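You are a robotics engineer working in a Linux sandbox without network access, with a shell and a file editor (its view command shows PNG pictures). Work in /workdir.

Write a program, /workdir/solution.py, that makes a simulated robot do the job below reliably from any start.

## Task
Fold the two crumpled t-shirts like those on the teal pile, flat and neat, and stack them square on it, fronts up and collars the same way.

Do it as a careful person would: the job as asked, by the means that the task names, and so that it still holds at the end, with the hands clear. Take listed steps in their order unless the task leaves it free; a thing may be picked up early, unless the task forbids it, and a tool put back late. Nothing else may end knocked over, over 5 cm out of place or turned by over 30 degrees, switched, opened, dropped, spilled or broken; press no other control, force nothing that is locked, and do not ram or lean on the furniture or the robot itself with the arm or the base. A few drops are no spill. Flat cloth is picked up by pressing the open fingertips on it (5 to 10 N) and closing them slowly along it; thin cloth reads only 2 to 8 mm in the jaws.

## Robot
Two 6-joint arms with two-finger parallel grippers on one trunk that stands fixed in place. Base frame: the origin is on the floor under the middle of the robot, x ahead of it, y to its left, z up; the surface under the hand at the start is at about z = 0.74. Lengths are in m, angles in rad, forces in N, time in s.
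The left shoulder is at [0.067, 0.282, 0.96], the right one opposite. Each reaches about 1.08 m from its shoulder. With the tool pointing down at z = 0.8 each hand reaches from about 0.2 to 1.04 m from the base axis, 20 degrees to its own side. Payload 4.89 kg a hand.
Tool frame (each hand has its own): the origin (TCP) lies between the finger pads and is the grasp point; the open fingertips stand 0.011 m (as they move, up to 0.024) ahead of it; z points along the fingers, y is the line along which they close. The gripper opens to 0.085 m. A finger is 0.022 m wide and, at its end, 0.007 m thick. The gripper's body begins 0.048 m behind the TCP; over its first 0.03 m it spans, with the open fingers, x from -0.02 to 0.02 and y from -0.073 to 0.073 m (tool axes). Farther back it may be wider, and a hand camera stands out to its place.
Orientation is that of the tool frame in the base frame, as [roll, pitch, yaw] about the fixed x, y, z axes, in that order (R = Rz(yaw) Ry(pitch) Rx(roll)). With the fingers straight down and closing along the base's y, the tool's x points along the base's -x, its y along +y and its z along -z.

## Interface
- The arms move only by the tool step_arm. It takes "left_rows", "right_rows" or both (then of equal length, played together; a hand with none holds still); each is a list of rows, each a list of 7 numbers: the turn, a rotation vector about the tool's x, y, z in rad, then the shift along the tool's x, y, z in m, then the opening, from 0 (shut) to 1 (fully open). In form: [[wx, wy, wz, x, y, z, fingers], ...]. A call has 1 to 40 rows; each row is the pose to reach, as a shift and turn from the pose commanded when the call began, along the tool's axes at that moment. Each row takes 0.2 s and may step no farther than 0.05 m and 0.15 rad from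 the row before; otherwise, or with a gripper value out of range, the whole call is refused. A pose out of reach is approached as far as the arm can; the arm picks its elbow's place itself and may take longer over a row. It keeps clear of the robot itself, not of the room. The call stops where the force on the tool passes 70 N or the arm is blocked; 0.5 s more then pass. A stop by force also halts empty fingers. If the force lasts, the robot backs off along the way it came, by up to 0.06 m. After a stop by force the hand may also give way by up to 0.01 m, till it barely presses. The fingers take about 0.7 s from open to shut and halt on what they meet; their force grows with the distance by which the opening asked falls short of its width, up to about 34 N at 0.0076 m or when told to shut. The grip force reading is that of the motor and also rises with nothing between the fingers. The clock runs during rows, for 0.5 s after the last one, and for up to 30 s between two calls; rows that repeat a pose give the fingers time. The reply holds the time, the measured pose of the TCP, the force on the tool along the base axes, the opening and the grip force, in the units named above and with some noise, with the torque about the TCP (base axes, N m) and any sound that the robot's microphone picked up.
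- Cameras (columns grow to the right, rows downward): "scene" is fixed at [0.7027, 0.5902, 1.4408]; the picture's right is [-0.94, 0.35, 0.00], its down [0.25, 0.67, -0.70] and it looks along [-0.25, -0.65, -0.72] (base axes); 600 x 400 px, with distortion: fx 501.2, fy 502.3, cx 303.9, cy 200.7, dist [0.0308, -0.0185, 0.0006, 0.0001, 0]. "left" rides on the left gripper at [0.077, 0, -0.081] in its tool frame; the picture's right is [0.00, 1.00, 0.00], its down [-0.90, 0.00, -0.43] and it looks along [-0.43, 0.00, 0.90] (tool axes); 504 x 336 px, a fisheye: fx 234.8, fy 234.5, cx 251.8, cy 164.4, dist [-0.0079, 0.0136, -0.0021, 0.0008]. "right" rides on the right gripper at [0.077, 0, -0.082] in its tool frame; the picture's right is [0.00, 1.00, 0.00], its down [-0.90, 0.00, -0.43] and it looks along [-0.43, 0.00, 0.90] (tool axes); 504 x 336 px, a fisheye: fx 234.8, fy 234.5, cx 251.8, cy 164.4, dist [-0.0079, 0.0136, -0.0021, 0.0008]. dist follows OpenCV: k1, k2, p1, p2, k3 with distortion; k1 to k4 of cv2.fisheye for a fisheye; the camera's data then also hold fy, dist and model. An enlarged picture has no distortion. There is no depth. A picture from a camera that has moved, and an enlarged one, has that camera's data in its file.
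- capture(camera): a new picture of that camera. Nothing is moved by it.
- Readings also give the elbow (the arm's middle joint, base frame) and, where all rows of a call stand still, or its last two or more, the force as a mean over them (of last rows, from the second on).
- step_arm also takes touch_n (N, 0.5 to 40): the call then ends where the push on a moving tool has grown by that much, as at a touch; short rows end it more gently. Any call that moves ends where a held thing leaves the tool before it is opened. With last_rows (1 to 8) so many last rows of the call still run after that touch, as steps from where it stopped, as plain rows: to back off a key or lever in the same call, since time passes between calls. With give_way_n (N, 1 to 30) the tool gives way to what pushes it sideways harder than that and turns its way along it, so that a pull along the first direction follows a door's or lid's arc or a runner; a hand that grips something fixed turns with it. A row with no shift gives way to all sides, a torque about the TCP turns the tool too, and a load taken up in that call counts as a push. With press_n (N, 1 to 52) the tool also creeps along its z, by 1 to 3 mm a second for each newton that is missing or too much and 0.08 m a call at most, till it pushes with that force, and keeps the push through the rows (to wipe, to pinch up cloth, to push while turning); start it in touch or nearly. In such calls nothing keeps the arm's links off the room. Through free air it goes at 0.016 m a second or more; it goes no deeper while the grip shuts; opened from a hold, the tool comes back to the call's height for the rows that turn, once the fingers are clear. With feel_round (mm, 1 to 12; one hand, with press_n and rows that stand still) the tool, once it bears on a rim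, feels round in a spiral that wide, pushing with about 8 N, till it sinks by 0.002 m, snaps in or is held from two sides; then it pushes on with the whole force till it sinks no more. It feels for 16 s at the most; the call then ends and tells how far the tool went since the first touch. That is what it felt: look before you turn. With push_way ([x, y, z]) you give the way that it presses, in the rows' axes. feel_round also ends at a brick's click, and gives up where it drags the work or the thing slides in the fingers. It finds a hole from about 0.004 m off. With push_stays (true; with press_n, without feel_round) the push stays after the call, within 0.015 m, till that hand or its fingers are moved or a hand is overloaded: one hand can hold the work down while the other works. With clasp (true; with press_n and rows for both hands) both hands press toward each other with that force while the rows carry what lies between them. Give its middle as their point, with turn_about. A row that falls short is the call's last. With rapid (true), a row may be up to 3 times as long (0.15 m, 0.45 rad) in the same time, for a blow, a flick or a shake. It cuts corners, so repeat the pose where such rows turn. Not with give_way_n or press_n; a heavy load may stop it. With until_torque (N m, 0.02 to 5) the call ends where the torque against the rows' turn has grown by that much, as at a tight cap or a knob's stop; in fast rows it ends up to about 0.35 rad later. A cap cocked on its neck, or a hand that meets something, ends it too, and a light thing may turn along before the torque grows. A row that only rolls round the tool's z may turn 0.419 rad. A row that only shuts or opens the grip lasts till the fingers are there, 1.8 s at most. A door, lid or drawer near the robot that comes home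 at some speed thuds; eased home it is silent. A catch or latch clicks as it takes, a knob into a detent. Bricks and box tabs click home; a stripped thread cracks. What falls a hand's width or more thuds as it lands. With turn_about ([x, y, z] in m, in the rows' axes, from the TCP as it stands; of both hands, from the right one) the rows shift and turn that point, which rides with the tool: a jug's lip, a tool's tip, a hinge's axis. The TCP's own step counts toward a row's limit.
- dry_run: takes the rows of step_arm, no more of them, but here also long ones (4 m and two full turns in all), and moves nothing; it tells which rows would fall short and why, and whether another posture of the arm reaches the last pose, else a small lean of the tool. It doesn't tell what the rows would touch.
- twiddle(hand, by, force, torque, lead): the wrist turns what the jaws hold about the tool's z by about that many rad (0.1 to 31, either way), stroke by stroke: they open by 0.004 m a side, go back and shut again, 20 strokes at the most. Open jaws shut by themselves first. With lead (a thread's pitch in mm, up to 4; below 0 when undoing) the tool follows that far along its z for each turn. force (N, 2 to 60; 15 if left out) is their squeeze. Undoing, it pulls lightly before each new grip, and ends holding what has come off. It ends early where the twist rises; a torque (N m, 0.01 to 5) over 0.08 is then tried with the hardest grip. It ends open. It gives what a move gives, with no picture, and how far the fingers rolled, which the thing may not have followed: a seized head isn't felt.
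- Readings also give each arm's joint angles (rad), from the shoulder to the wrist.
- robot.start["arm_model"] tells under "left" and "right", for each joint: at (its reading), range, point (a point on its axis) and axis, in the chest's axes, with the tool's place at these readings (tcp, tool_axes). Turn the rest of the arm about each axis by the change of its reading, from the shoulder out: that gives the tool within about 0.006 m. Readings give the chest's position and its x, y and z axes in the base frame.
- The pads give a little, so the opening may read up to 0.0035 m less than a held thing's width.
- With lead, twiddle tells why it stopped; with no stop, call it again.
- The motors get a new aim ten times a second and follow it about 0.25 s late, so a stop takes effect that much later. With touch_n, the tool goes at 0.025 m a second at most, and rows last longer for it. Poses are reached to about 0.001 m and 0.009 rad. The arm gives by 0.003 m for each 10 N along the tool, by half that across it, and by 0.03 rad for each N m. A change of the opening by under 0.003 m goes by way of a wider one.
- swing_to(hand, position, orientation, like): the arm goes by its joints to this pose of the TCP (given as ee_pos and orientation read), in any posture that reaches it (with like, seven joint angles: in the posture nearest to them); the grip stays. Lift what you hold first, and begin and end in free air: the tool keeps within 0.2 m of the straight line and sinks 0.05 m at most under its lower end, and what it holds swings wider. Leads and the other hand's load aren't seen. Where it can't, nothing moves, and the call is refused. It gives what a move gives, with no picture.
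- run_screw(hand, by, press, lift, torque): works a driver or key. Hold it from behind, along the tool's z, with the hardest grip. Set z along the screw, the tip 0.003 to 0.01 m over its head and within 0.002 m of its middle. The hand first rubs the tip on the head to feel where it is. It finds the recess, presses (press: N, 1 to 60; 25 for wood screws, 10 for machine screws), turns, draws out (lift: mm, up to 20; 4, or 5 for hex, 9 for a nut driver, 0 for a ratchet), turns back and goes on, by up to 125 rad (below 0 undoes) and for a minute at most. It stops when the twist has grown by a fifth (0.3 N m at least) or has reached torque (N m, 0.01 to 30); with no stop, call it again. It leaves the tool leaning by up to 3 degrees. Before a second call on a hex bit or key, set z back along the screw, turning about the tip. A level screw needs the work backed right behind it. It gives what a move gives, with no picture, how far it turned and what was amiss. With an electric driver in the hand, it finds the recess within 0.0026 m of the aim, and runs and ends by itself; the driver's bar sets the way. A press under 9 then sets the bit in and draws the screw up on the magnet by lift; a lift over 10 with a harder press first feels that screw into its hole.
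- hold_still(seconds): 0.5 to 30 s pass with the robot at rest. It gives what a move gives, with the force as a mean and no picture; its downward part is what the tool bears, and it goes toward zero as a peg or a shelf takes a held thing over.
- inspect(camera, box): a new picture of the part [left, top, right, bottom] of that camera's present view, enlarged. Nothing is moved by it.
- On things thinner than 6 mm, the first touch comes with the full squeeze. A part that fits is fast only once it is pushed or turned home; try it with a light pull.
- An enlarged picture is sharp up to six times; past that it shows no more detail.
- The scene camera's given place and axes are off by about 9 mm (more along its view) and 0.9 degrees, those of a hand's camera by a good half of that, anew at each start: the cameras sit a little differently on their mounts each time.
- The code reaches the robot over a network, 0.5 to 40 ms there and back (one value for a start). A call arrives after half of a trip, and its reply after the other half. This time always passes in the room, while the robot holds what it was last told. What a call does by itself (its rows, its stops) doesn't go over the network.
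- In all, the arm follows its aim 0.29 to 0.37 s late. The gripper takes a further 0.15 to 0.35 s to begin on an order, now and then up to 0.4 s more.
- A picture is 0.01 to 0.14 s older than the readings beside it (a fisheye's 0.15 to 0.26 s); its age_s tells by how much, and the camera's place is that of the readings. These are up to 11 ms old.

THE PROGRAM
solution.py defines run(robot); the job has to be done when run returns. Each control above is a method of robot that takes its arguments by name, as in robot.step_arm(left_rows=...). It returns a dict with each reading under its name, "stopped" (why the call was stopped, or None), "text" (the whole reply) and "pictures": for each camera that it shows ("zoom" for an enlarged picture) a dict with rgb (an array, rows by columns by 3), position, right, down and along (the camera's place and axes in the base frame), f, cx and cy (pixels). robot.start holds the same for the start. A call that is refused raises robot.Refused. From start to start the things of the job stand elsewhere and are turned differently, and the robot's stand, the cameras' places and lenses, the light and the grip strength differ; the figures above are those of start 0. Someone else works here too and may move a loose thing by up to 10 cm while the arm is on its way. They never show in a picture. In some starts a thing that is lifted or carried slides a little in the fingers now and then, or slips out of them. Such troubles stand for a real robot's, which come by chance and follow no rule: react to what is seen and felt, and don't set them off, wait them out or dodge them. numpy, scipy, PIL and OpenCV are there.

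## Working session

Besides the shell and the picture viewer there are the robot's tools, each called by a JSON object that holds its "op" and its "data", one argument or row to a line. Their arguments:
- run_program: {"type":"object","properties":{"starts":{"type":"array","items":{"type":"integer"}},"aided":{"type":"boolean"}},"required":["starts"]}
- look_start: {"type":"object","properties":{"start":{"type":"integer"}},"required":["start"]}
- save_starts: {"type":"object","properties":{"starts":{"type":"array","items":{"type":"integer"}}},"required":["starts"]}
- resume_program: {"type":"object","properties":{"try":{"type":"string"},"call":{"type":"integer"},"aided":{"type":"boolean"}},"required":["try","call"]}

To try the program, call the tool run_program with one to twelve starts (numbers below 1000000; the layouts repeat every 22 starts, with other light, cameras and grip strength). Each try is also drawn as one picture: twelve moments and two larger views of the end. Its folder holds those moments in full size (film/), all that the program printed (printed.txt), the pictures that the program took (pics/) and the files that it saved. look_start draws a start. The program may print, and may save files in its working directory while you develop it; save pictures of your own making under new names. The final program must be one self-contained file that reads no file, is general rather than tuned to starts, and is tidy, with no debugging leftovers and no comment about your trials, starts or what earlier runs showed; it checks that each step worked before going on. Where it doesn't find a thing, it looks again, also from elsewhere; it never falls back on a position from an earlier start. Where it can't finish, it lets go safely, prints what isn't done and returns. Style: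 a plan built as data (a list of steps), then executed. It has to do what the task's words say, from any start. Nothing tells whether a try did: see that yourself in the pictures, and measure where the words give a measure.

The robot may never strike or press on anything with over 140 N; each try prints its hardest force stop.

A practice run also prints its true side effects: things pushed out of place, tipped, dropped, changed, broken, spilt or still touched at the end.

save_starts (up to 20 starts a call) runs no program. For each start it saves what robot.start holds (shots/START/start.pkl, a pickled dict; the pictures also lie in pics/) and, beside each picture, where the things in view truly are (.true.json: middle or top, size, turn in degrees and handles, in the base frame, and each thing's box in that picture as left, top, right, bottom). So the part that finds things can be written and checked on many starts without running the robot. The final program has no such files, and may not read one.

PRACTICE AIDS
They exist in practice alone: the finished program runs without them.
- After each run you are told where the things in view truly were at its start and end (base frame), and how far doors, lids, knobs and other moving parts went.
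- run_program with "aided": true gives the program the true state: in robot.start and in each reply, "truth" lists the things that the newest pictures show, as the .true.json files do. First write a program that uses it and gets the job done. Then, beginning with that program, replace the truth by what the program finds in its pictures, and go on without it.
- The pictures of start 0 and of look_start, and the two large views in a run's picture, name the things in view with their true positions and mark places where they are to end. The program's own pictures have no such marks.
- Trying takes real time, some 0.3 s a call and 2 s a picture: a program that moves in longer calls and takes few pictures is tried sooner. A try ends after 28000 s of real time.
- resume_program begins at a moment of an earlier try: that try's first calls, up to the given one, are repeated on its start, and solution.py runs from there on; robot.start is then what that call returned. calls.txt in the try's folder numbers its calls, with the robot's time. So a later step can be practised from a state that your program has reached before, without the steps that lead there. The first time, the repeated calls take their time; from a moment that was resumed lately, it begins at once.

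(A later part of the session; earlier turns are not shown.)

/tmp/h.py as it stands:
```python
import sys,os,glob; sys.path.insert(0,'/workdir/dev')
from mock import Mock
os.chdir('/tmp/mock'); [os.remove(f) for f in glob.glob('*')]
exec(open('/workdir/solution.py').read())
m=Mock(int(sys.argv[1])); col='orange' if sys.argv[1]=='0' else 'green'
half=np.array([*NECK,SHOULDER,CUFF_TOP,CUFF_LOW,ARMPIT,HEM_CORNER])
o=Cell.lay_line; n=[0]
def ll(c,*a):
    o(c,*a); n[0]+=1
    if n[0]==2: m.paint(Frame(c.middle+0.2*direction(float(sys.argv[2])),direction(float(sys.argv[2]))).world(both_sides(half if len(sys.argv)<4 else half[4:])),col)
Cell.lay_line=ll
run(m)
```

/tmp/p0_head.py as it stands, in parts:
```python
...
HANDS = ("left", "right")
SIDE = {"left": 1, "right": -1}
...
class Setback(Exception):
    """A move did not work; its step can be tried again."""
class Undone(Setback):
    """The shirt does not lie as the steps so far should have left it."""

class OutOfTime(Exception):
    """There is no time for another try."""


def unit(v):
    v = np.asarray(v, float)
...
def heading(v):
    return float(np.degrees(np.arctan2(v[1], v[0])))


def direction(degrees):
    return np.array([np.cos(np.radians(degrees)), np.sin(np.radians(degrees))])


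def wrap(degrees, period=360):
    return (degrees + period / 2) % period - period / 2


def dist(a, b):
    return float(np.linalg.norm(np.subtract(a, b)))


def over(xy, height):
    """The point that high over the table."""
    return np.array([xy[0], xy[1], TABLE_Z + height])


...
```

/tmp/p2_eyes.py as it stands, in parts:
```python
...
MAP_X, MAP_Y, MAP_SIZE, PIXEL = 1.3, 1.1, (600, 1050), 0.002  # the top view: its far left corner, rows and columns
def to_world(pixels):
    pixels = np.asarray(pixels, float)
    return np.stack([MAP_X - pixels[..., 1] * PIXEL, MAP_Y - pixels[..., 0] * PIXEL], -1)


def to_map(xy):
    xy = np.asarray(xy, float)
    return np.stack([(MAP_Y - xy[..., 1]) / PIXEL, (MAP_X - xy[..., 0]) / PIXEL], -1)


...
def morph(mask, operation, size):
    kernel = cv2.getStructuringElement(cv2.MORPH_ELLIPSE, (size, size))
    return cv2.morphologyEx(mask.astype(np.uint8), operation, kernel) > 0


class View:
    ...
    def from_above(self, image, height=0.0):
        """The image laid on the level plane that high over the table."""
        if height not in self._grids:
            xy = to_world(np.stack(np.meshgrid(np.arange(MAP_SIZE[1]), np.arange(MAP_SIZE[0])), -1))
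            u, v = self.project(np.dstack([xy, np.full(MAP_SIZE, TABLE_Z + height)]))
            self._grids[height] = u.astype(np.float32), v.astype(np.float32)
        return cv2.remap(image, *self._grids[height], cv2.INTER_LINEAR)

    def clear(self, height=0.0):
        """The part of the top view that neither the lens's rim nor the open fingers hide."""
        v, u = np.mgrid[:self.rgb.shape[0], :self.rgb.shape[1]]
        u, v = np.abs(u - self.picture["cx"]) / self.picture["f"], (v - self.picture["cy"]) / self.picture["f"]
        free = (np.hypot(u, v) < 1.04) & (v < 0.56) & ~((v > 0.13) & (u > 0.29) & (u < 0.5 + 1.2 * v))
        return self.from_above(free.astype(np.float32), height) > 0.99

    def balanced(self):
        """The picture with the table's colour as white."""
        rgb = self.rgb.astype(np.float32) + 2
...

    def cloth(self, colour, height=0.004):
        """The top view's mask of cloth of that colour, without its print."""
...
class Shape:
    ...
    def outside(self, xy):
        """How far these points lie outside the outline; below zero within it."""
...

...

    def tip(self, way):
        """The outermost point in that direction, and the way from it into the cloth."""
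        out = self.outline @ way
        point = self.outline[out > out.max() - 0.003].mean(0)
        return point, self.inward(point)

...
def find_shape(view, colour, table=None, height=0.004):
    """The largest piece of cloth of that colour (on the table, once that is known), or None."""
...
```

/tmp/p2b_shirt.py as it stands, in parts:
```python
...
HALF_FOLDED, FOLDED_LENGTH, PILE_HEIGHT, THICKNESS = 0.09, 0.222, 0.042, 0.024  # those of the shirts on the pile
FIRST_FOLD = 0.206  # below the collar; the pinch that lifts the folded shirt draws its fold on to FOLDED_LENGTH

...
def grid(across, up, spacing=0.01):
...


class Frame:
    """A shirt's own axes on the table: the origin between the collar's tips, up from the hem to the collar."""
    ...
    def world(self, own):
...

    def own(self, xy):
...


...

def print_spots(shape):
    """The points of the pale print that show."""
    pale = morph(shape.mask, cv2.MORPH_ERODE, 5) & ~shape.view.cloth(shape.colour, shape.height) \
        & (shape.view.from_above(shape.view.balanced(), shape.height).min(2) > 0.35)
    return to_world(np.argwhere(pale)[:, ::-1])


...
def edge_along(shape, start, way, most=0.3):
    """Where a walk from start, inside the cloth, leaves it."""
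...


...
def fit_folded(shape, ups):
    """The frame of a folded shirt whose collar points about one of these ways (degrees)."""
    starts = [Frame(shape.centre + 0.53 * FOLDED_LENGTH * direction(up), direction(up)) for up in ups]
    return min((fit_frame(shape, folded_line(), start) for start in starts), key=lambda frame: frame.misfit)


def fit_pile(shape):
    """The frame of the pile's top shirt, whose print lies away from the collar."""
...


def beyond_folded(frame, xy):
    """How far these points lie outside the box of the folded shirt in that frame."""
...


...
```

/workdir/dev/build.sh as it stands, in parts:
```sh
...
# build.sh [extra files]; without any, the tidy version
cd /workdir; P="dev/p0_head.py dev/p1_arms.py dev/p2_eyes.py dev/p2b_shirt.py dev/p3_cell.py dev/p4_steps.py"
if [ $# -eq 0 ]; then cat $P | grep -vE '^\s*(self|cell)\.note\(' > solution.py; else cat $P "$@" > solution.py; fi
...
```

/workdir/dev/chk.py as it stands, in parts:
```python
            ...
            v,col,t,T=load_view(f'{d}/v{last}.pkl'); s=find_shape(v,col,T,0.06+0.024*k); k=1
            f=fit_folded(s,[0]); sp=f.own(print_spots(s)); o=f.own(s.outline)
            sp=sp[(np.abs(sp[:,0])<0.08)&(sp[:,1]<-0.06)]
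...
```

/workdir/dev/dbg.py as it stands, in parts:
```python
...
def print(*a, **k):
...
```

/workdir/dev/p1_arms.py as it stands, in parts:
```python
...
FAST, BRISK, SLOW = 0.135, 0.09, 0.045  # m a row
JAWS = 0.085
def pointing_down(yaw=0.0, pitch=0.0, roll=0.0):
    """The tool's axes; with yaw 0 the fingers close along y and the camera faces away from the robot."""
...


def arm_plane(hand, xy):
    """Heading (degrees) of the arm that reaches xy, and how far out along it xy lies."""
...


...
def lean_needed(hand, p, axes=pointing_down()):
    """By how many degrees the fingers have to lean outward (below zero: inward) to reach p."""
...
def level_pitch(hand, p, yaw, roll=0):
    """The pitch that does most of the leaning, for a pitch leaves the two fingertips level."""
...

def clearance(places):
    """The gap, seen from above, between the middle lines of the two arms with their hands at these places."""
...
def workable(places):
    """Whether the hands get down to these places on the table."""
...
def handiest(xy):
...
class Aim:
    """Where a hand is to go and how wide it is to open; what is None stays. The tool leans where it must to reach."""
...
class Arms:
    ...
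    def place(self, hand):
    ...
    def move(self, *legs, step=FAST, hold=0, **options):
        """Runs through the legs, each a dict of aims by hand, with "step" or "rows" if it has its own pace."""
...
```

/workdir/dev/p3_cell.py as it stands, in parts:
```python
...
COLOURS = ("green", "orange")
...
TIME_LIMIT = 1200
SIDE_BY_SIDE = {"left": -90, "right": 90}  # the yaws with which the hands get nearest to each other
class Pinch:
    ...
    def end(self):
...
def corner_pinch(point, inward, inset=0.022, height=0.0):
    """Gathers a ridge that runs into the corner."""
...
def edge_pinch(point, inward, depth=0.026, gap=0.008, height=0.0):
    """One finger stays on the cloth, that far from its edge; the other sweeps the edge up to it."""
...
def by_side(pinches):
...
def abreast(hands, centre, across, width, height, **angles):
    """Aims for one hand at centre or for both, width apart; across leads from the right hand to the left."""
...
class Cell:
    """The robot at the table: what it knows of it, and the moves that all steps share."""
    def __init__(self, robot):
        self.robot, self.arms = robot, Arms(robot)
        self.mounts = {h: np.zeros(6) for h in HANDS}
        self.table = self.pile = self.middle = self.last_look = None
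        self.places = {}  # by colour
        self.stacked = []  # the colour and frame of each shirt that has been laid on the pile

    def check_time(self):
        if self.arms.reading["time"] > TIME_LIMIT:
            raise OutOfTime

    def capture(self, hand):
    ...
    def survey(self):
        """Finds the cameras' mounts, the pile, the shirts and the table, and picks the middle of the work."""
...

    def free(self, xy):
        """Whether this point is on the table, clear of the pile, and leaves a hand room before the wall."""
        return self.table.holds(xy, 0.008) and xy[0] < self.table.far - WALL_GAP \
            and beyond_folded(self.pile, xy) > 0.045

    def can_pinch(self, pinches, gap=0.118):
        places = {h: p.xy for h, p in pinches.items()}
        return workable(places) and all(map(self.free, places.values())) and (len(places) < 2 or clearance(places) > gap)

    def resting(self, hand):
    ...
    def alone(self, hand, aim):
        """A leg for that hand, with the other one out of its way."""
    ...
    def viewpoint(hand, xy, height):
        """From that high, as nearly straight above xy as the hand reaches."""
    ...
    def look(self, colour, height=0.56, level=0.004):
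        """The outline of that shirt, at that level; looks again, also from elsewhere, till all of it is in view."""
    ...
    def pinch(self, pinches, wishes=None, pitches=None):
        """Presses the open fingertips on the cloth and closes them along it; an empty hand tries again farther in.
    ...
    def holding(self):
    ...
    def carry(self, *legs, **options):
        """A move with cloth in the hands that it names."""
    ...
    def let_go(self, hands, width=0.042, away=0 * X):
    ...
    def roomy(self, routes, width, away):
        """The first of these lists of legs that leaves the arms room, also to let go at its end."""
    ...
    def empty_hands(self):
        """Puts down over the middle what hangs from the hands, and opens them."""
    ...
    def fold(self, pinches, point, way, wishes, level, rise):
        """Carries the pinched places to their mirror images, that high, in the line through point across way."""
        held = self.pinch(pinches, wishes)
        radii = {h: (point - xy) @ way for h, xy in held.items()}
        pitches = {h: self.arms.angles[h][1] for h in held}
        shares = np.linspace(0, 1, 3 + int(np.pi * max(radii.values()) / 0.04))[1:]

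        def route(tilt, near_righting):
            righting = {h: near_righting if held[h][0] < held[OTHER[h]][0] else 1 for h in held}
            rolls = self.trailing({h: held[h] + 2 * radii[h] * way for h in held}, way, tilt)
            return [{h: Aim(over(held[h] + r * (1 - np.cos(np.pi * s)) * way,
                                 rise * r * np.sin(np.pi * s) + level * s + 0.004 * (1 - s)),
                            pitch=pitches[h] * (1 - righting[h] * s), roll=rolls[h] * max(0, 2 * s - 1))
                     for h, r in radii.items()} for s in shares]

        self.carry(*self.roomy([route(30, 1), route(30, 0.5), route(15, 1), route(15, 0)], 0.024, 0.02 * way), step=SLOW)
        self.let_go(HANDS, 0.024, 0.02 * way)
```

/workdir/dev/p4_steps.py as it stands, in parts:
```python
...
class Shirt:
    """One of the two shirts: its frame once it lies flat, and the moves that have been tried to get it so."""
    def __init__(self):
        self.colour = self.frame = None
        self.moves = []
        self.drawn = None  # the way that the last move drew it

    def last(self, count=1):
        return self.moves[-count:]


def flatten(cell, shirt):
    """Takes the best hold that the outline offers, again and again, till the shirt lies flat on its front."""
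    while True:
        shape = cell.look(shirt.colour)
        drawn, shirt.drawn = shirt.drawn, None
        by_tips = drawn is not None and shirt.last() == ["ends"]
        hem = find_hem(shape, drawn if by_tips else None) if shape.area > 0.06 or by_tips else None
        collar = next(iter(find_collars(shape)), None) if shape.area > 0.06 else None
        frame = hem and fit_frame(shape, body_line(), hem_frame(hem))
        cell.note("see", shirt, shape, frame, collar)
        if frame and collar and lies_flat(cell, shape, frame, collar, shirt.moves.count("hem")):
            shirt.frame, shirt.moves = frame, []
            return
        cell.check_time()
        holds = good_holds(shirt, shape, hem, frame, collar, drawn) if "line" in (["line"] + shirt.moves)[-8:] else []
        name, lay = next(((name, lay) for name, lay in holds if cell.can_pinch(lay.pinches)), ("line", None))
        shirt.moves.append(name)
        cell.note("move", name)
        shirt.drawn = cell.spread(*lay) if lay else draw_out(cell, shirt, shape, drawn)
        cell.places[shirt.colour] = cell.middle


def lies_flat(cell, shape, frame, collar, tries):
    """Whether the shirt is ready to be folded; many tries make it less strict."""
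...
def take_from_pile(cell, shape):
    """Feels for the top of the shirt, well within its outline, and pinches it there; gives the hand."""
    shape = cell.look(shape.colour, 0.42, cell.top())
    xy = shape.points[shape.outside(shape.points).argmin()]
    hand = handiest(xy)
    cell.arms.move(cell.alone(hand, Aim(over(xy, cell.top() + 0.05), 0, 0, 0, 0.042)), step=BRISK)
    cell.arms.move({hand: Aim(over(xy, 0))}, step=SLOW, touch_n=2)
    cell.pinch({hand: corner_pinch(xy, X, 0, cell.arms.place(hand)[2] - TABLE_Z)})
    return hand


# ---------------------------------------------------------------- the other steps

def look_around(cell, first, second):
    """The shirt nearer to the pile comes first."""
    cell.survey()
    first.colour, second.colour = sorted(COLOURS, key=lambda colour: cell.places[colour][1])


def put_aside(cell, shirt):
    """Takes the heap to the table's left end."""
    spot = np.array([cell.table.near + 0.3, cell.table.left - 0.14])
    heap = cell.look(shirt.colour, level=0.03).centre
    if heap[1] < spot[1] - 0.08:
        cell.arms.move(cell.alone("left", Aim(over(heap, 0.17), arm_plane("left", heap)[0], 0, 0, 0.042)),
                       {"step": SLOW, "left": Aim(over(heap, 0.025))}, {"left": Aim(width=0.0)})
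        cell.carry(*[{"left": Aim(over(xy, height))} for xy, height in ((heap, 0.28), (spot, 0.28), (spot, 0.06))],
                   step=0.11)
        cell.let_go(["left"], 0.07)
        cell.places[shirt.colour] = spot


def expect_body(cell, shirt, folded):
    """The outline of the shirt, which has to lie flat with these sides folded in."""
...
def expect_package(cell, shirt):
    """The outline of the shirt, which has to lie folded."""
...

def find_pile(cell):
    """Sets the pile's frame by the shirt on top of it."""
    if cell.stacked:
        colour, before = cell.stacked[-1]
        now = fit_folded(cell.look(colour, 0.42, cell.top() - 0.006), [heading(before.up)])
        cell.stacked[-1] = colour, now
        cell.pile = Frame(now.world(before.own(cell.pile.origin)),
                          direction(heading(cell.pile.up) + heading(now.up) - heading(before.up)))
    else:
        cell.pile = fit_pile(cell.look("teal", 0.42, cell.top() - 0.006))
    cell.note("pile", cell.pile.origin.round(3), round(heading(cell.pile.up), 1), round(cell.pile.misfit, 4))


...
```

```bash
cd /workdir; cat dev/orc3.py dev/orc_show.py; cat dev/h.py; cat dev/mock.py | head -80
```

```text
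import re, itertools
class Fake:
    def __init__(s, robot, f):
        s.robot, s.f, s.Refused = robot, f, robot.Refused; s.start = dict(robot.start); s.r = dict(robot.start); s.tag = ""
    def ask(s, k):
        a = {}; n = len(k.get("left_rows") or k["right_rows"]); st = s.robot.start
        for h in HANDS:
            A = Rotation.from_euler("xyz", s.r[h + "_orientation"]); p = np.array(s.r[h + "_ee_pos"])
            A0 = Rotation.from_euler("xyz", st[h + "_orientation"]); p0 = np.array(st[h + "_ee_pos"])
            rows = k.get(h + "_rows") or [[0, 0, 0, 0, 0, 0, .5]] * n
            a[h + "_rows"] = [[*(A0.inv() * A * Rotation.from_rotvec(r[:3])).as_rotvec().tolist(), *A0.inv().apply(p + A.apply(r[3:6]) - p0).tolist(), r[6]] for r in ([[0] * 6 + [rows[0][6]]] + rows)[-40:]]
        return s.robot.dry_run(**a)
    def dry_run(s, **k): return s.ask(k)
    def step_arm(s, **k):
        if "press_n" not in k and len(k.get("left_rows") or k["right_rows"]) > 1:
            t = s.ask(k)["text"]
            if "every" not in t and not re.search(r"short: row 1\b", t): print("   BAD", s.tag, len(k.get("left_rows") or k["right_rows"]), t[:170], file=s.f, flush=True)
        for h in HANDS:
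            if k.get(h + "_rows"):
                r = k[h + "_rows"][-1]; A = Rotation.from_euler("xyz", s.r[h + "_orientation"])
                s.r[h + "_ee_pos"] = s.r[h + "_ee_pos"] + A.apply(r[3:6]); s.r[h + "_orientation"] = (A * Rotation.from_rotvec(r[:3])).as_euler("xyz"); s.r[h + "_opening"] = max(.004, r[6] * .085)
        s.r["stopped"] = None; return dict(s.r)
class V:
    def clear(s, h): return np.ones(MAP_SIZE, bool)
def mk(xy): return Shape(V(), "green", np.rint(to_map(polyline(np.vstack([xy, xy[:1]]), .002))).astype(np.int32)[:, None], 0)
def run(robot):
    global expect_package, find_pile, expect_body
    f = open("log.txt", "w")
    k = [t for t in robot.start["truth"] if "orange" in t["name"]][0]["centre"]
    k = min({0: (.516, .194), 1: (.583, .074), 2: (.794, .023), 3: (.862, .294), 4: (.595, .28), 5: (.78, .391)}.items(), key=lambda e: dist(e[1], k[:2]))[0]
    P = [(.48,-.34),(.48,-.44),(.53,-.49),(.38,-.44),(.38,-.54),(.53,-.39),(.63,-.59),(.38,-.34),(.58,-.24),(.68,-.54),(.48,-.49),(.58,-.39),(.68,-.34),(.43,-.44),(.43,-.54),(.48,-.59),(.38,-.24),(.68,-.24)]
    half = np.array([*NECK, SHOULDER, CUFF_TOP, CUFF_LOW, ARMPIT, (HALF_WIDTH, -LENGTH)]); cut = np.array([*NECK, (0.09, -0.03), (0.09, -LENGTH)])
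    out = lambda l, r: np.vstack([r[::-1] * (-1, 1), l])
    for px, py in P[k::6]:
        fk = Fake(robot, f); c = Cell(fk); c.table = T = Table.__new__(Table); T.near, T.far, T.left = px - .195, px + .503, py + 1.19
        c.note = lambda w, *d: w == "route" and print("  ", fk.tag, d[0].index(True), file=f, flush=True)
        c.pile = Frame((px + .111, py), X); c.middle = np.array([np.clip(.56, T.near + .245, T.far - .38), np.clip(0, py + .395, T.left - .58)])
        print(px, py, c.middle, file=f); sh = Shirt(); sh.colour = "green"
        for up in (X, -X):
            sh.frame = Frame(c.middle + .212 * up + .01 * X, up)
            for side, folded in ((1, ()), (-1, (1,)), (0, (1, -1))):
                expect_body = lambda *a: mk(sh.frame.world(out(cut if folded else half, cut if len(folded) > 1 else half))); fk.tag = f"up{up[0]:.0f} side{side}"
                c.arms.move({h: c.resting(h) for h in HANDS})
                try: fold_side(c, sh, side, folded) if side else fold_in_half(c, sh)
                except Setback as e: print("   SETBACK", fk.tag, e, file=f)
        find_pile = lambda c: None
        for n in (0, 1):
            c.stacked = [0] * n; sh.frame = Frame(c.middle - (.125, .21)[n] * X, -X); fk.tag = f"stack{n}"
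            expect_package = lambda *a: mk(sh.frame.world(np.array([(0.09, 0.02), (-0.09, 0.02), (-0.09, -0.206), (0.09, -0.206)])))
            c.arms.move({h: c.resting(h) for h in HANDS})
            try: stack(c, sh)
            except Setback as e: print("   SETBACK", fk.tag, e, file=f)
import sys,glob
for f in sorted(glob.glob(f'runs/{sys.argv[1]}*/log.txt')):
    o=''
    for l in open(f):
        l=l.rstrip()
        if l.startswith('right'): continue
        if not l.startswith(' '): o+='\n'+l+' '
        elif 'BAD' in l or 'SETB' in l: o+='\n'+l[:150]+'\n'
        else: o+=' '+(l.split()[-1] if 'stack' not in l else 's'+l.split()[-1])
    print(o,end='')
import sys,os,glob; sys.path.insert(0,'/workdir/dev')
from mock import Mock
os.makedirs('/tmp/mock',exist_ok=True); os.chdir('/tmp/mock'); [os.remove(f) for f in glob.glob('*')]
exec(open('/workdir/solution.py').read())
m=Mock(int(sys.argv[1])); UP=direction(float(sys.argv[2])); G={}
half=np.array([*NECK,SHOULDER,CUFF_TOP,CUFF_LOW,ARMPIT,(HALF_WIDTH,-LENGTH)]); cut=np.array([*NECK,(0.09,-0.03),(0.09,-LENGTH)])
def after(name, fn, cls=None):
    o = getattr(cls,name) if cls else globals()[name]
    def g(*a):
        r=o(*a); fn(*a); return r
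    setattr(cls,name,g) if cls else globals().__setitem__(name,g)
F=lambda c: Frame(c.middle+0.212*UP,UP)
out=lambda l,r: np.vstack([r[::-1]*(-1,1),l])
after('draw_out',lambda c,sh,*a: m.paint(Frame(c.middle+0.2*direction(float(sys.argv[2])+30),direction(float(sys.argv[2])+30)).world(out(half,half)),sh.colour) or G.update(col=sh.colour))
after('spread',lambda c,*a: m.paint(F(c).world(out(half,half)),G['col']),Cell)
after('fold_side',lambda c,sh,side,folded: m.paint(F(c).world(out(cut,cut if folded else half)),sh.colour))
box=np.array([(0.09,0.02),(-0.09,0.02),(-0.09,-0.206),(0.09,-0.206)])
after('fold_in_half',lambda c,sh: m.paint(F(c).world(box),sh.colour))
after('turn_fold_away',lambda c,sh: UP[0]>0 and m.paint(Frame(c.middle-0.125*X,-X).world(box),sh.colour))
after('stack',lambda c,sh: m.paint(c.pile.world(out(*[np.array([*NECK,(0.09,-0.035),(0.09,-0.222)])]*2)),sh.colour))
_cs=check_stack
def check_stack(c,sh):
    try: _cs(c,sh)
    except Undone: c.stacked.append((sh.colour,c.pile))
_mv=Arms.move
def mv(a,*l,**k):
    r=_mv(a,*l,**k); P={h:a.place(h) for h in HANDS}
    tilt={h:round(np.degrees(np.arccos(-a.axes(h)[2,2]))) for h in HANDS}; cl=clearance(P)
    if cl<0.125 or any(tilt[h]>40 for h in HANDS): print(f'   !! t={m.t:.0f} clearance {cl:.3f}',tilt,{h:P[h].round(2).tolist() for h in HANDS})
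    return r
Arms.move=mv
_pl=make_plan
def make_plan(): return _pl()[:9]
run(m); _print('mock time',round(m.t))
"""Kinematic stand-in: replays the survey pictures of a recorded run, then renders a still table."""
import sys, os, glob, json, pickle, runpy, numpy as np, cv2
from scipy.spatial.transform import Rotation as Rot
sys.path.insert(0, '/workdir/dev')
from vis import load, ortho
class Refused(Exception): pass
class Mock:
    Refused = Refused
    def __init__(s, n):
        s.start = pickle.load(open(f'/workdir/shots/{n}/start.pkl', 'rb'))
        s.r = {k: v for k, v in s.start.items() if k != 'pictures'}
        fs = [f for f in sorted(glob.glob(f'/workdir/runs/005_start{n}/pics/*.png')) if '000_' not in f]
        s.queue = [load(f) for f in fs]; s.t = 0
        s.B = (0.0, 1.4, -1.0, 1.2)
        s.tex = ortho(s.queue[1], *s.B, 0.75)
        f = s.tex.astype(float) + 1; s.tex[(f.max(2) < 1.6 * f.min(2)) | (f.max(2) < 45)] = (215, 210, 205)
        s.calls = []
    def step_arm(s, left_rows=None, right_rows=None, rapid=False, **kw):
        assert not (rapid and ('press_n' in kw or 'give_way_n' in kw))
        if left_rows and right_rows: assert len(left_rows) == len(right_rows)
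        for h, rows in (('left', left_rows), ('right', right_rows)):
            if not rows: continue
            assert 1 <= len(rows) <= 40
            json.dumps(rows)
            R = np.array([[0] * 7] + rows, float)
            k = 3 if rapid else 1
            assert np.linalg.norm(np.diff(R[:, 3:6], axis=0), axis=1).max() <= 0.05 * k + 1e-9, 'shift'
            q = Rot.from_rotvec(R[:, :3]); assert (q[:-1].inv() * q[1:]).magnitude().max() <= 0.15 * k, 'turn'
            assert (0 <= R[:, 6]).all() and (R[:, 6] <= 1).all()
            A = Rot.from_euler('xyz', s.r[h + '_orientation'])
            s.r[h + '_ee_pos'] = (s.r[h + '_ee_pos'] + A.apply(R[-1, 3:6])).round(4).tolist()
            s.r[h + '_orientation'] = (A * q[-1]).as_euler('xyz').round(3).tolist()
            s.r[h + '_opening'] = max(0.004, R[-1, 6] * 0.085); n = len(rows)
        s.t += 0.2 * n + 0.5; s.r['time'] = s.t; s.r['stopped'] = None
        return dict(s.r)
    def dry_run(s, left_rows=None, right_rows=None):
        assert len(left_rows or right_rows) <= 40; return {'text': 'every row is in reach'}
    def paint(s, outline, colour):
        im = s.tex; f = im.astype(float) + 1
        im[(f[..., 2] < 0.7 * np.maximum(f[..., 0], f[..., 1])) & ((f[..., 0] > f[..., 1]) == (colour == 'orange'))] = (215, 210, 205)
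        o = np.asarray(outline); px = np.c_[(s.B[3] - o[:, 1]) / 0.002, (s.B[1] - o[:, 0]) / 0.002]
        cv2.fillPoly(im, [np.rint(px * 16).astype(np.int32)], (200, 110, 40) if colour == 'orange' else (80, 130, 50), shift=4)
    def hold_still(s, seconds): s.t += seconds; s.r['time'] = s.t; return dict(s.r)
    def capture(s, camera):
        if camera == 'scene': return {'pictures': {'scene': s.start['pictures']['scene']}}
        if s.queue: return {'pictures': {camera: s.queue.pop(0)}}
        p = dict(s.start['pictures'][camera]); A0 = Rot.from_euler('xyz', s.start[camera + '_orientation']); A = Rot.from_euler('xyz', s.r[camera + '_orientation'])
        D = A * A0.inv()
        p['position'] = s.r[camera + '_ee_pos'] + D.apply(p['position'] - np.array(s.start[camera + '_ee_pos']))
        for k in ('right', 'down', 'along'): p[k] = D.apply(p[k])
        v, u = np.mgrid[:336, :504]; x, y = (u - p['cx']) / p['f'], (v - p['cy']) / p['fy']; th = np.hypot(x, y) + 1e-9
        d = (np.sin(th) * x / th)[..., None] * p['right'] + (np.sin(th) * y / th)[..., None] * p['down'] + np.cos(th)[..., None] * p['along']
        W = p['position'] + d * ((0.745 - p['position'][2]) / np.minimum(d[..., 2], -1e-3))[..., None]
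        p['rgb'] = cv2.remap(s.tex, ((s.B[3] - W[..., 1]) / 0.002).astype('f4'), ((s.B[1] - W[..., 0]) / 0.002).astype('f4'), cv2.INTER_LINEAR)
        return {'pictures': {camera: p}}
    def inspect(s, camera, box): return {'pictures': {'zoom': s.capture(camera)['pictures'][camera]}}
if __name__ == '__main__':
    os.makedirs('/tmp/mock', exist_ok=True); os.chdir('/tmp/mock')
    for f in glob.glob('*'): os.remove(f)
    m = Mock(int(sys.argv[1])); runpy.run_path('/workdir/solution.py')['run'](m); print('mock time', round(m.t))
```

```bash
cd /workdir; python3 - <<'E'
def sub(f,a,b):
    s=open(f).read(); assert s.count(a)==1,(f,a,s.count(a)); open(f,'w').write(s.replace(a,b))
s=open('dev/p4_steps.py').read()
i=s.index('def find_pile(cell')
s=s[:i]+'''# ---------------------------------------------------------------- stacking

HOLD_WIDTH = 0.132  # between the hands at the fold
LANDING = 0.043  # they begin to lay the shirt down that far beyond the pile's collar
REACHING_ROLL = 30  # with their wrists drawn back by so many degrees


def lies_neat(shape, frame, slack):
    """Whether the shirt lies in that frame like those of the pile, with its print showing."""
    chest = np.rint(to_map(frame.world(grid((-0.07, 0.07), (-0.2, -0.07), PIXEL)))).astype(int)
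    return pale_spots(shape)[chest[:, 1], chest[:, 0]].mean() > 0.22 / slack and frame.misfit < 0.01 * slack \\
        and beyond_folded(frame, shape.outline).max() < 0.025 * slack


def find_pile(cell):
    """Sets the pile's frame by the shirt on top of it."""
    shape = cell.look(cell.top_colour(), 0.42, cell.top() - 0.006)
    if cell.stacked:
        frame = fit_folded(shape, [heading(cell.pile.up)])
        if not lies_neat(shape, frame, 1.8):
            cell.stacked.pop()
            raise Undone(f"the {shape.colour} shirt on the pile has been disturbed")
        origin, below = frame.world(cell.stacked[-1][1])
        cell.pile = Frame(origin, origin - below)
    else:
        cell.pile = fit_pile(shape)
    cell.note("pile", cell.pile.origin.round(3), round(heading(cell.pile.up), 1), round(cell.pile.misfit, 4))


def slide_pile(cell, goal):
    """Pushes the pile sideways to that frame, with the open fingertips at the foot of its side."""
    arms, shift = cell.arms, cell.pile.own(goal.origin)[0]

    def beside(frame, gap, height=-0.003):
        xy = frame.world((-np.sign(shift) * (HALF_FOLDED + gap), -PILE_MIDDLE))
        return Aim(over(xy, height), heading(frame.up) + 90, 20 * np.sign(shift), 0, JAWS)

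    if abs(shift) < 0.012:
        return
    arms.move(cell.alone("right", beside(cell.pile, 0.05, 0.16)), {"step": SLOW, "right": beside(cell.pile, 0.05)})
    arms.move({"right": beside(cell.pile, 0.01)}, {"right": beside(goal, 0.01)}, step=SLOW, touch_n=20)
    cell.note("slid")
    cell.pile = Frame(goal.origin + arms.place("right")[:2] - beside(goal, 0.01).p[:2], goal.up)
    cell.places[cell.top_colour()] = cell.pile.world((0, -PILE_MIDDLE))
    arms.move({"right": beside(cell.pile, 0.05, 0.002)}, step=SLOW)
    arms.move({"right": beside(cell.pile, 0.05, 0.16)})


def left_pitch(cell):
    """The pitch with which the left hand reaches over the pile, or None if it does not."""
    far = over(cell.pile.world((HOLD_WIDTH / 2, LANDING)), cell.top() + FOLDED_LENGTH)
    yaw = SIDE_BY_SIDE["left"] + heading(cell.pile.up)
    pitch = level_pitch("left", far, yaw, REACHING_ROLL)
    return pitch if lean_needed("left", far, pointing_down(yaw, pitch, REACHING_ROLL)) < 10 else None


def bring_pile(cell, shirt):
    """Where the left hand does not reach over the pile, slides that up to the shirt for the time being."""
    find_pile(cell)
    if left_pitch(cell) is None:
        cell.home = cell.home or cell.pile
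        shift = cell.pile.own(cell.places[shirt.colour])[0] - 0.27
        slide_pile(cell, Frame(cell.pile.world((shift, 0)), cell.pile.up))
        find_pile(cell)
    if left_pitch(cell) is None:
        raise Setback("the left hand does not reach over the pile")


def return_pile(cell):
    if cell.home:
        slide_pile(cell, cell.home)
        find_pile(cell)
        if abs(cell.home.own(cell.pile.origin)[0]) > 0.02:
            raise Setback("the pile is not back in its place")
        cell.home = None


def stack(cell, shirt):
    """Lifts the shirt by its fold and lays it on the pile, collar first, so that it turns front up.

    The hands keep the pitch that they pinch with, for a twist of the fold lets the sides fall open."""
    shape, frame = expect_package(cell, shirt), shirt.frame
    pile, top, drop, away = cell.pile, cell.top(), FOLDED_LENGTH, -0.025 * cell.pile.up
    yaws = {h: SIDE_BY_SIDE[h] + heading(pile.up) for h in HANDS}

    def above(up, height, **angles):
        return abreast(HANDS, pile.world((0, LANDING + up)), pile.across, HOLD_WIDTH, top + height, **angles)

    def route(tilt, pitch):
        """With the fingertips trailing by tilt in the end, and both wrists leant to the left by that pitch."""
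        first, last = ({h: SIDE[h] * degrees for h in HANDS} for degrees in (REACHING_ROLL, tilt))
        pitches = {"left": max(pitch, left_pitch(cell)), "right": -pitch}
        return [{"step": 0.06, **above(0, drop + 0.05, yaw=yaws, pitch=pitches, roll=first)},
                {"rows": 4, "left": Aim()}, above(0, drop + 0.005), above(0.035 - drop, 0.045, roll=last),
                above(-0.01 - drop, 0.028, roll=last)]

    legs = cell.roomy([route(20, 0), route(0, 0), route(-10, 20), route(-20, 28)], 0.036, away)
    fold = [edge_along(shape, frame.world((k * HOLD_WIDTH / 2, -0.12)), -frame.up) for k in (1, -1)]
    held = cell.pinch(by_side([edge_pinch(point, frame.up, 0.028, 0.012, 0.005) for point in fold]), SIDE_BY_SIDE,
                      {h: legs[0][h].angles[1] for h in HANDS})
    arc = [(0.9 * drop * (1 - np.cos(t)), 0.01 + drop * np.sin(t)) for t in np.radians([15, 30, 45, 60, 75])]
    cell.carry(*[abreast(HANDS, sum(held.values()) / 2 + up * frame.up, -frame.across, HOLD_WIDTH, height)
                 for up, height in arc + [(0.85 * drop, top + drop + 0.07)]], step=SLOW)
    cell.carry(*legs[:2], step=SLOW)
    cell.places[shirt.colour] = pile.world((0, -PILE_MIDDLE))
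    cell.carry(*legs[2:], step=0.03)
    cell.let_go(HANDS, 0.036, away)


def check_stack(cell, shirt):
    """The shirt has to lie folded, front up and square on the pile, and to cover what is under it."""
    pile, slack = cell.pile, 1 + 0.25 * min(shirt.stackings, 2)
    shape = cell.look(shirt.colour, 0.42, cell.top() + THICKNESS - 0.006)
    frame = fit_folded(shape, [heading(pile.up)])
    shift = dist(shape.centre, pile.world((0, -PILE_MIDDLE)))
    angle = wrap(heading(frame.up) - heading(pile.up))
    overhang = beyond_folded(pile, shape.outline).max()
    under = find_shape(shape.view, cell.top_colour(), cell.table, cell.top())
    print(f"the {shirt.colour} shirt lies {1000 * shift:.0f} mm and {angle:.0f} degrees off the pile, "
          f"and juts out by {1000 * overhang:.0f} mm")
    cell.note("stack", shape, frame)
    shirt.stackings += 1
    if max(shift / 0.022, abs(angle) / 10, overhang / 0.03) > slack or not lies_neat(shape, frame, slack) \\
            or (under and under.area > 0.01):
        raise Undone("it does not lie neat and square on the pile")
    cell.stacked.append((shirt.colour, frame.own(pile.world([(0, 0), (0, -FOLDED_LENGTH)]))))


def clear_up(cell):
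    """Leaves the pile in its place, and the hands open and clear."""
    cell.empty_hands()
    if cell.home:
        slide_pile(cell, cell.home)
    cell.arms.move({h: cell.resting(h) for h in HANDS})


# ---------------------------------------------------------------- the plan

Step = namedtuple("Step", "name action arguments stage")  # stage: how many shirts were stacked before this one


def make_plan():
    first, second = Shirt(), Shirt()
    plan = [Step("find the pile and the shirts", look_around, (first, second), None),
            Step("put the second shirt aside", put_aside, (second,), 0)]
    for stage, (which, shirt) in enumerate((("first", first), ("second", second))):
        plan += [Step(f"lay the {which} shirt flat", flatten, (shirt,), stage),
                 Step(f"fold one side of the {which} shirt", fold_side, (shirt, 1, ()), stage),
                 Step(f"fold the other side of the {which} shirt", fold_side, (shirt, -1, (1,)), stage),
                 Step(f"fold the {which} shirt in half", fold_in_half, (shirt,), stage),
                 Step(f"turn the {which} shirt to suit the pile", turn_fold_away, (shirt,), stage),
                 Step("have the pile within reach", bring_pile, (shirt,), stage),
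                 Step(f"lay the {which} shirt on the pile", stack, (shirt,), stage),
                 Step(f"check the {which} shirt on the pile", check_stack, (shirt,), stage),
                 Step("have the pile in its place", return_pile, (), stage)]
    return plan


def execute(cell, plan):
    """Works through the plan, and gives the steps that are not done.

    A step is tried again after a setback; after three, or if the shirt has come undone, that shirt is begun anew."""
    index = failures = 0
    while index < len(plan) and failures < 20:
        step = plan[index]
        print(f"{cell.arms.reading['time']:.0f} s: {step.name}")
        try:
            step.action(cell, *step.arguments)
            index, failures = index + 1, 0
        except (Setback, cell.robot.Refused) as why:
            print(f"setback: {why}")
            failures += 1
            cell.empty_hands()
            if isinstance(why, Undone) or failures >= 3:
                index = next((i for i in range(index) if plan[i].stage == len(cell.stacked)), index)
            if cell.out_of_time():
                break
    return plan[index:]


def run(robot):
    cell = Cell(robot)
    left_over = execute(cell, make_plan())
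    clear_up(cell)
    print("not done: " + "; ".join(step.name for step in left_over) if left_over else "done")
'''
open('dev/p4_steps.py','w').write(s)
sub('dev/p4_steps.py','''# ---------------------------------------------------------------- the other steps

def look_around(cell, first, second):
    """The shirt nearer to the pile comes first."""
    cell.survey()
    first.colour, second.colour = sorted(COLOURS, key=lambda colour: cell.places[colour][1])


def put_aside(cell, shirt):
    """Takes the heap to the table's left end."""
    spot = np.array([cell.table.near + 0.3, cell.table.left - 0.14])
    heap = cell.look(shirt.colour, level=0.03).centre
    if heap[1] < spot[1] - 0.08:
        cell.arms.move(cell.alone("left", Aim(over(heap, 0.17), arm_plane("left", heap)[0], 0, 0, 0.042)),
                       {"step": SLOW, "left": Aim(over(heap, 0.025))}, {"left": Aim(width=0.0)})
        cell.carry(*[{"left": Aim(over(xy, height))} for xy, height in ((heap, 0.28), (spot, 0.28), (spot, 0.06))],
                   step=0.11)
        cell.let_go(["left"], 0.07)
        cell.places[shirt.colour] = spot


''','''# ---------------------------------------------------------------- folding

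''')
sub('dev/p4_steps.py','''        self.drawn = None  # the way that the last move drew it

    def last(self, count=1):
        return self.moves[-count:]

''','''        self.drawn = None  # the way that the last move drew it
        self.stackings = 0

    def last(self, count=1):
        return self.moves[-count:]


def look_around(cell, first, second):
    """The shirt nearer to the pile comes first."""
    cell.survey()
    first.colour, second.colour = sorted(COLOURS, key=lambda colour: cell.places[colour][1])


def put_aside(cell, shirt):
    """Takes the heap to the table's left end."""
    spot = np.array([cell.table.near + 0.3, cell.table.left - 0.14])
    shape = cell.look(shirt.colour, level=0.03)
    heap = shape.innermost()
    if shape.centre[1] < spot[1] - 0.08:
        cell.arms.move(cell.alone("left", Aim(over(heap, 0.17), arm_plane("left", heap)[0], 0, 0, 0.042)),
                       {"step": SLOW, "left": Aim(over(heap, 0.025))}, {"left": Aim(width=0.0)})
        if not cell.holding():
            cell.pinch({"left": corner_pinch(heap, X, 0, 0.005)})
        cell.carry(*[{"left": Aim(over(xy, height))} for xy, height in ((heap, 0.28), (spot, 0.28), (spot, 0.06))],
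                   step=0.11)
        cell.let_go(["left"], 0.07)
        cell.places[shirt.colour] = spot

''')
sub('dev/p4_steps.py','''    heap = shape.innermost()
    if shape.centre[1] < spot[1] - 0.08:''','''    heap = shape.centre if shape.outside(shape.centre) < -0.03 else shape.innermost()
    if heap[1] < spot[1] - 0.08:''')
sub('dev/p4_steps.py','''    xy = shape.points[shape.outside(shape.points).argmin()]
''','''    xy = shape.innermost()
''')
sub('dev/p4_steps.py','over(xy, cell.top() + 0.05), 0, 0, 0, 0.042','over(xy, cell.top() + 0.09), 0, 0, 0, 0.042')
sub('dev/p4_steps.py','''    while True:
        shape = cell.look(shirt.colour)
''','''    if cell.home:
        slide_pile(cell, cell.home)
    while not cell.out_of_time():
        shape = cell.look(shirt.colour)
''')
sub('dev/p4_steps.py','''        cell.check_time()
        holds =''','''        holds =''')
sub('dev/p4_steps.py','''        cell.places[shirt.colour] = cell.middle

''','''        cell.places[shirt.colour] = cell.middle
    raise Setback("the time is up")

''')
sub('dev/p0_head.py','''class OutOfTime(Exception):
    """There is no time for another try."""


''','')
sub('dev/p3_cell.py','''    def check_time(self):
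        if self.arms.reading["time"] > TIME_LIMIT:
            raise OutOfTime
''','''    def out_of_time(self):
        return self.arms.reading["time"] > TIME_LIMIT
''')
sub('dev/p3_cell.py','''        self.places = {}  # by colour
        self.stacked = []  # the colour and frame of each shirt that has been laid on the pile
''','''        self.home = None  # the pile's frame before it was slid away
        self.places = {}  # by colour
        self.stacked = []  # for each shirt laid on the pile: its colour, and the pile's two ends in its own axes
''')
sub('dev/p3_cell.py','''    def free(self, xy):''','''    def top_colour(self):
        return self.stacked[-1][0] if self.stacked else "teal"

    def free(self, xy):''')
sub('dev/p3_cell.py','''        return workable(places) and all(map(self.free, places.values())) and (len(places) < 2 or clearance(places) > gap)
''','''        apart = len(places) < 2 or clearance(places) > gap
        return apart and workable(places) and all(map(self.free, places.values()))
''')
sub('dev/p3_cell.py','''        self.carry(*self.roomy([route(30, 1), route(30, 0.5), route(15, 1), route(15, 0)], 0.024, 0.02 * way), step=SLOW)
''','''        routes = [route(30, 1), route(30, 0.5), route(15, 1), route(15, 0)]
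        self.carry(*self.roomy(routes, 0.024, 0.02 * way), step=SLOW)
''')
sub('dev/p2_eyes.py','''    def tip(self, way):''','''    def innermost(self):
        return self.points[self.outside(self.points).argmin()]

    def tip(self, way):''')
sub('dev/p2b_shirt.py','''def print_spots(shape):
    """The points of the pale print that show."""
    pale = morph(shape.mask, cv2.MORPH_ERODE, 5) & ~shape.view.cloth(shape.colour, shape.height) \\
        & (shape.view.from_above(shape.view.balanced(), shape.height).min(2) > 0.35)
    return to_world(np.argwhere(pale)[:, ::-1])
''','''def pale_mask(shape):
    """What is pale in the top view, and not of the shirt's colour."""
    view = shape.view
    return ~view.cloth(shape.colour, shape.height) & (view.from_above(view.balanced(), shape.height).min(2) > 0.35)


def print_spots(shape):
    """The points of the print that show."""
    return to_world(np.argwhere(morph(shape.mask, cv2.MORPH_ERODE, 5) & pale_mask(shape))[:, ::-1])
''')
sub('dev/p4_steps.py','pale_spots(shape)','pale_mask(shape)')
sub('dev/p2b_shirt.py','''FIRST_FOLD = 0.206''','''PILE_MIDDLE = 0.118  # below its collar
FIRST_FOLD = 0.206''')
sub('dev/p2b_shirt.py','0.53 * FOLDED_LENGTH * direction(up)','PILE_MIDDLE * direction(up)')
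# oracle
s=open('dev/orc3.py').read()
s=s.replace('''        for up in (X, -X):''','''        for up in (X, -X) * FOLDS:''').replace('import re, itertools','import re, itertools\nFOLDS = 0')
s=s.replace('''c.stacked = [0] * n;''','''c.stacked = [("green", 0)] * n; c.places["green"] = c.middle;''')
s=s.replace('''            c.arms.move({h: c.resting(h) for h in HANDS})
            try: stack(c, sh)''','''            c.arms.move({h: c.resting(h) for h in HANDS})
            try:
                bring_pile(c, sh); e = handiest(c.middle) if n else "right"; c.arms.move(c.alone(e, c.viewpoint(e, c.middle, 0.42)))
                print("  ", "stackp", f"p{left_pitch(c)}{'H' if c.home else ''}", file=f); stack(c, sh); return_pile(c)''')
s=s.replace('(.68,-.24)]','(.68,-.24),(.53,-.54),(.58,-.49),(.68,-.44),(.58,-.44),(.43,-.34),(.63,-.34)]')
open('dev/orc3.py','w').write(s)
E
cat dev/lib.py | head; sed -i 's/^            f=fit_folded(s,\[0\]);/            f=fit_folded(s,[0]); ch=np.rint(to_map(f.world(grid((-0.07, 0.07), (-0.2, -0.07), PIXEL)))).astype(int); txt=str([bool(lies_neat(s,f,k)) for k in (1,1.25,1.8)])+" %.2f"%pale_mask(s)[ch[:,1],ch[:,0]].mean();/' dev/chk.py; dev/build.sh dev/dbg.py; python3 dev/chk.py 020 022 023; for a in "14 0" "3 180" "9 180"; do python3 dev/h.py $a | tail -n 12; done; dev/build.sh dev/orc3.py
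```

```text
import sys,glob,json,time,pickle,os
for _f in sorted(glob.glob('/workdir/dev/p[0-9]*.py')): exec(compile(open(_f).read(),_f,'exec'))
np.set_printoptions(precision=3,suppress=True,linewidth=170)
def load_view(f):
    hand,pic,mount,colour,truth,table=pickle.load(open(f,'rb'))
    T=Table.__new__(Table); T.__dict__.update(table)
    return View(hand,pic,mount),colour,truth,T
def load_shape(f,level=0.004):
    v,c,t,T=load_view(f); return find_shape(v,c,T,level),t
def aligned(v,origin,up,half=0.3,res=0.001,h=0.004):
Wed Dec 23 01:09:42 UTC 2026
020_start23 12 print 0.0067 [   9. -149.] ptp [212. 219.] out 18 area 0.0412 mis 0.0083 [True, True, True] 0.36
020_start23 25 print 0.0060 [   4. -138.] ptp [188. 212.] out 6 area 0.0353 mis 0.0057 [True, True, True] 0.33
020_start25 13 print 0.0062 [   7. -146.] ptp [224. 227.] out 26 area 0.0421 mis 0.0097 [False, True, True] 0.34
020_start25 28 print 0.0053 [ -11. -140.] ptp [217. 217.] out 28 area 0.0382 mis 0.0091 [False, True, True] 0.29
020_start27 12 print 0.0061 [   9. -145.] ptp [205. 212.] out 20 area 0.0382 mis 0.0077 [True, True, True] 0.34
020_start27 23 print 0.0053 [  -6. -144.] ptp [228. 208.] out 27 area 0.0389 mis 0.0110 [False, True, True] 0.29
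020_start35 12 print 0.0068 [  -2. -150.] ptp [193. 222.] out 6 area 0.0383 mis 0.0031 [True, True, True] 0.36
020_start35 25 print 0.0060 [   6. -150.] ptp [192. 210.] out 8 area 0.0376 mis 0.0052 [True, True, True] 0.33
020_start36 13 print 0.0013 [ -25. -190.] ptp [188. 234.] out 12 area 0.0359 mis 0.0098 [False, False, False] 0.04
020_start36 29 print 0.0030 [  10. -181.] ptp [186. 220.] out 4 area 0.0352 mis 0.0072 [False, False, True] 0.13
020_start40 17 print 0.0018 [  -6. -117.] ptp [202. 222.] out 12 area 0.0344 mis 0.0084 [True, True, True] 0.29
020_start40 28 print 0.0063 [  -4. -156.] ptp [220. 219.] out 32 area 0.0406 mis 0.0101 [False, False, True] 0.31
022_start27 03 print 0.0067 [   8. -144.] ptp [192. 220.] out 9 area 0.0380 mis 0.0043 [True, True, True] 0.37
023_start36 04 print 0.0066 [   5. -151.] ptp [199. 216.] out 15 area 0.0374 mis 0.0057 [True, True, True] 0.36
setback: the orange shirt is not to be seen
setback: the orange shirt is not to be seen
setback: the orange shirt is not to be seen
setback: the orange shirt is not to be seen
setback: the orange shirt is not to be seen
setback: the orange shirt is not to be seen
setback: the orange shirt is not to be seen
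setback: the orange shirt is not to be seen
setback: the orange shirt is not to be seen
setback: the orange shirt is not to be seen
not done: put the second shirt aside; lay the first shirt flat; fold one side of the first shirt; fold the other side of the first shirt; fold the first shirt in half; turn the first shirt to suit the pile; have the pile within reach; lay the first shirt on the pile
mock time 287
   !! t=46 clearance 0.116 {'left': 0, 'right': 0} {'left': [0.43, -0.22, 0.74], 'right': [0.69, -0.14, 0.74]}
   !! t=49 clearance 0.125 {'left': 0, 'right': 0} {'left': [0.43, -0.2, 0.75], 'right': [0.69, -0.12, 0.75]}
   !! t=57 clearance 0.116 {'left': 0, 'right': 0} {'left': [0.7, 0.14, 0.74], 'right': [0.43, 0.22, 0.74]}
   !! t=92 clearance 0.118 {'left': 33, 'right': 30} {'left': [0.53, -0.37, 1.05], 'right': [0.53, -0.5, 1.05]}
   !! t=95 clearance 0.085 {'left': 20, 'right': 17} {'left': [0.3, -0.37, 0.81], 'right': [0.3, -0.51, 0.81]}
   !! t=97 clearance 0.070 {'left': 0, 'right': 0} {'left': [0.27, -0.37, 0.92], 'right': [0.27, -0.51, 0.92]}
done
mock time 99
setback: the orange shirt is not to be seen
setback: the orange shirt is not to be seen
setback: the orange shirt is not to be seen
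setback: the orange shirt is not to be seen
setback: the orange shirt is not to be seen
setback: the orange shirt is not to be seen
setback: the orange shirt is not to be seen
setback: the orange shirt is not to be seen
setback: the orange shirt is not to be seen
setback: the orange shirt is not to be seen
not done: put the second shirt aside; lay the first shirt flat; fold one side of the first shirt; fold the other side of the first shirt; fold the first shirt in half; turn the first shirt to suit the pile; have the pile within reach; lay the first shirt on the pile
mock time 267
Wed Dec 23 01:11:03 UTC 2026
```

```bash
cd /workdir; cp solution.py /tmp/orc_sol.py; cat dev/v20/p0_head.py dev/v20/p1_arms.py dev/v20/p2_eyes.py dev/v20/p2b_shirt.py dev/v20/p3_cell.py dev/v20/p4_steps.py dev/dbg.py > solution.py; python3 dev/h.py 14 0 | tail -n 4 | cut -c1-200; head -c 600 /tmp/mock/log.txt; ls runs/005_start14/pics runs/005_start3/pics; cp /tmp/orc_sol.py solution.py
```

```text
the green shirt lies 1 mm and 0 degrees off the pile, and juts out by -11 mm
done
mock time 113
0 s: find the pile and the shirts
[c15 8s/9] survey {'teal': array([ 0.6930761 , -0.49373273]), 'green': array([ 0.88404215, -0.28586964]), 'orange': array([0.79121453, 0.01751252])} {'near': 0.488, 'far': 1.186, 'left': 0.6460000000000001} [0.733 0.   ] [ 0.7915071  -0.51867261] -6.693800334743534  |l [0.59, 0.32, 0.34] F[-0.1, -0.3, 0.2] o0.085 |r [0.59, -0.32, 0.34] F[-0.8, -0.1, 0.1] o0.085
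8 s: put the second shirt aside
[c17 9s/9] look o01 orange [0.789 0.04 ] area 0.0232 len 0.237 True  None None
[c19 14s/9] carried  |l [0.788, 0.506, 0.06] F[-0.1, -0.3, 0.2] o0.004 |r [0.45, -0.42, 0.3runs/005_start14/pics:
000_left.json
000_left.png
000_right.json
000_right.png
000_scene.json
000_scene.png
002_left.json
002_left.png
003_right.json
003_right.png
005_left.json
005_left.png
006_right.json
006_right.png
009_left.json
009_left.png
010_right.json
010_right.png
012_left.json
012_left.png
013_right.json
013_right.png
015_left.json
015_left.png
016_right.json
016_right.png

runs/005_start3/pics:
000_left.json
000_left.png
000_right.json
000_right.png
000_scene.json
000_scene.png
002_left.json
002_left.png
003_right.json
003_right.png
005_left.json
005_left.png
006_right.json
006_right.png
009_left.json
009_left.png
010_right.json
010_right.png
012_left.json
012_left.png
013_right.json
013_right.png
015_left.json
015_left.png
016_right.json
016_right.png
```

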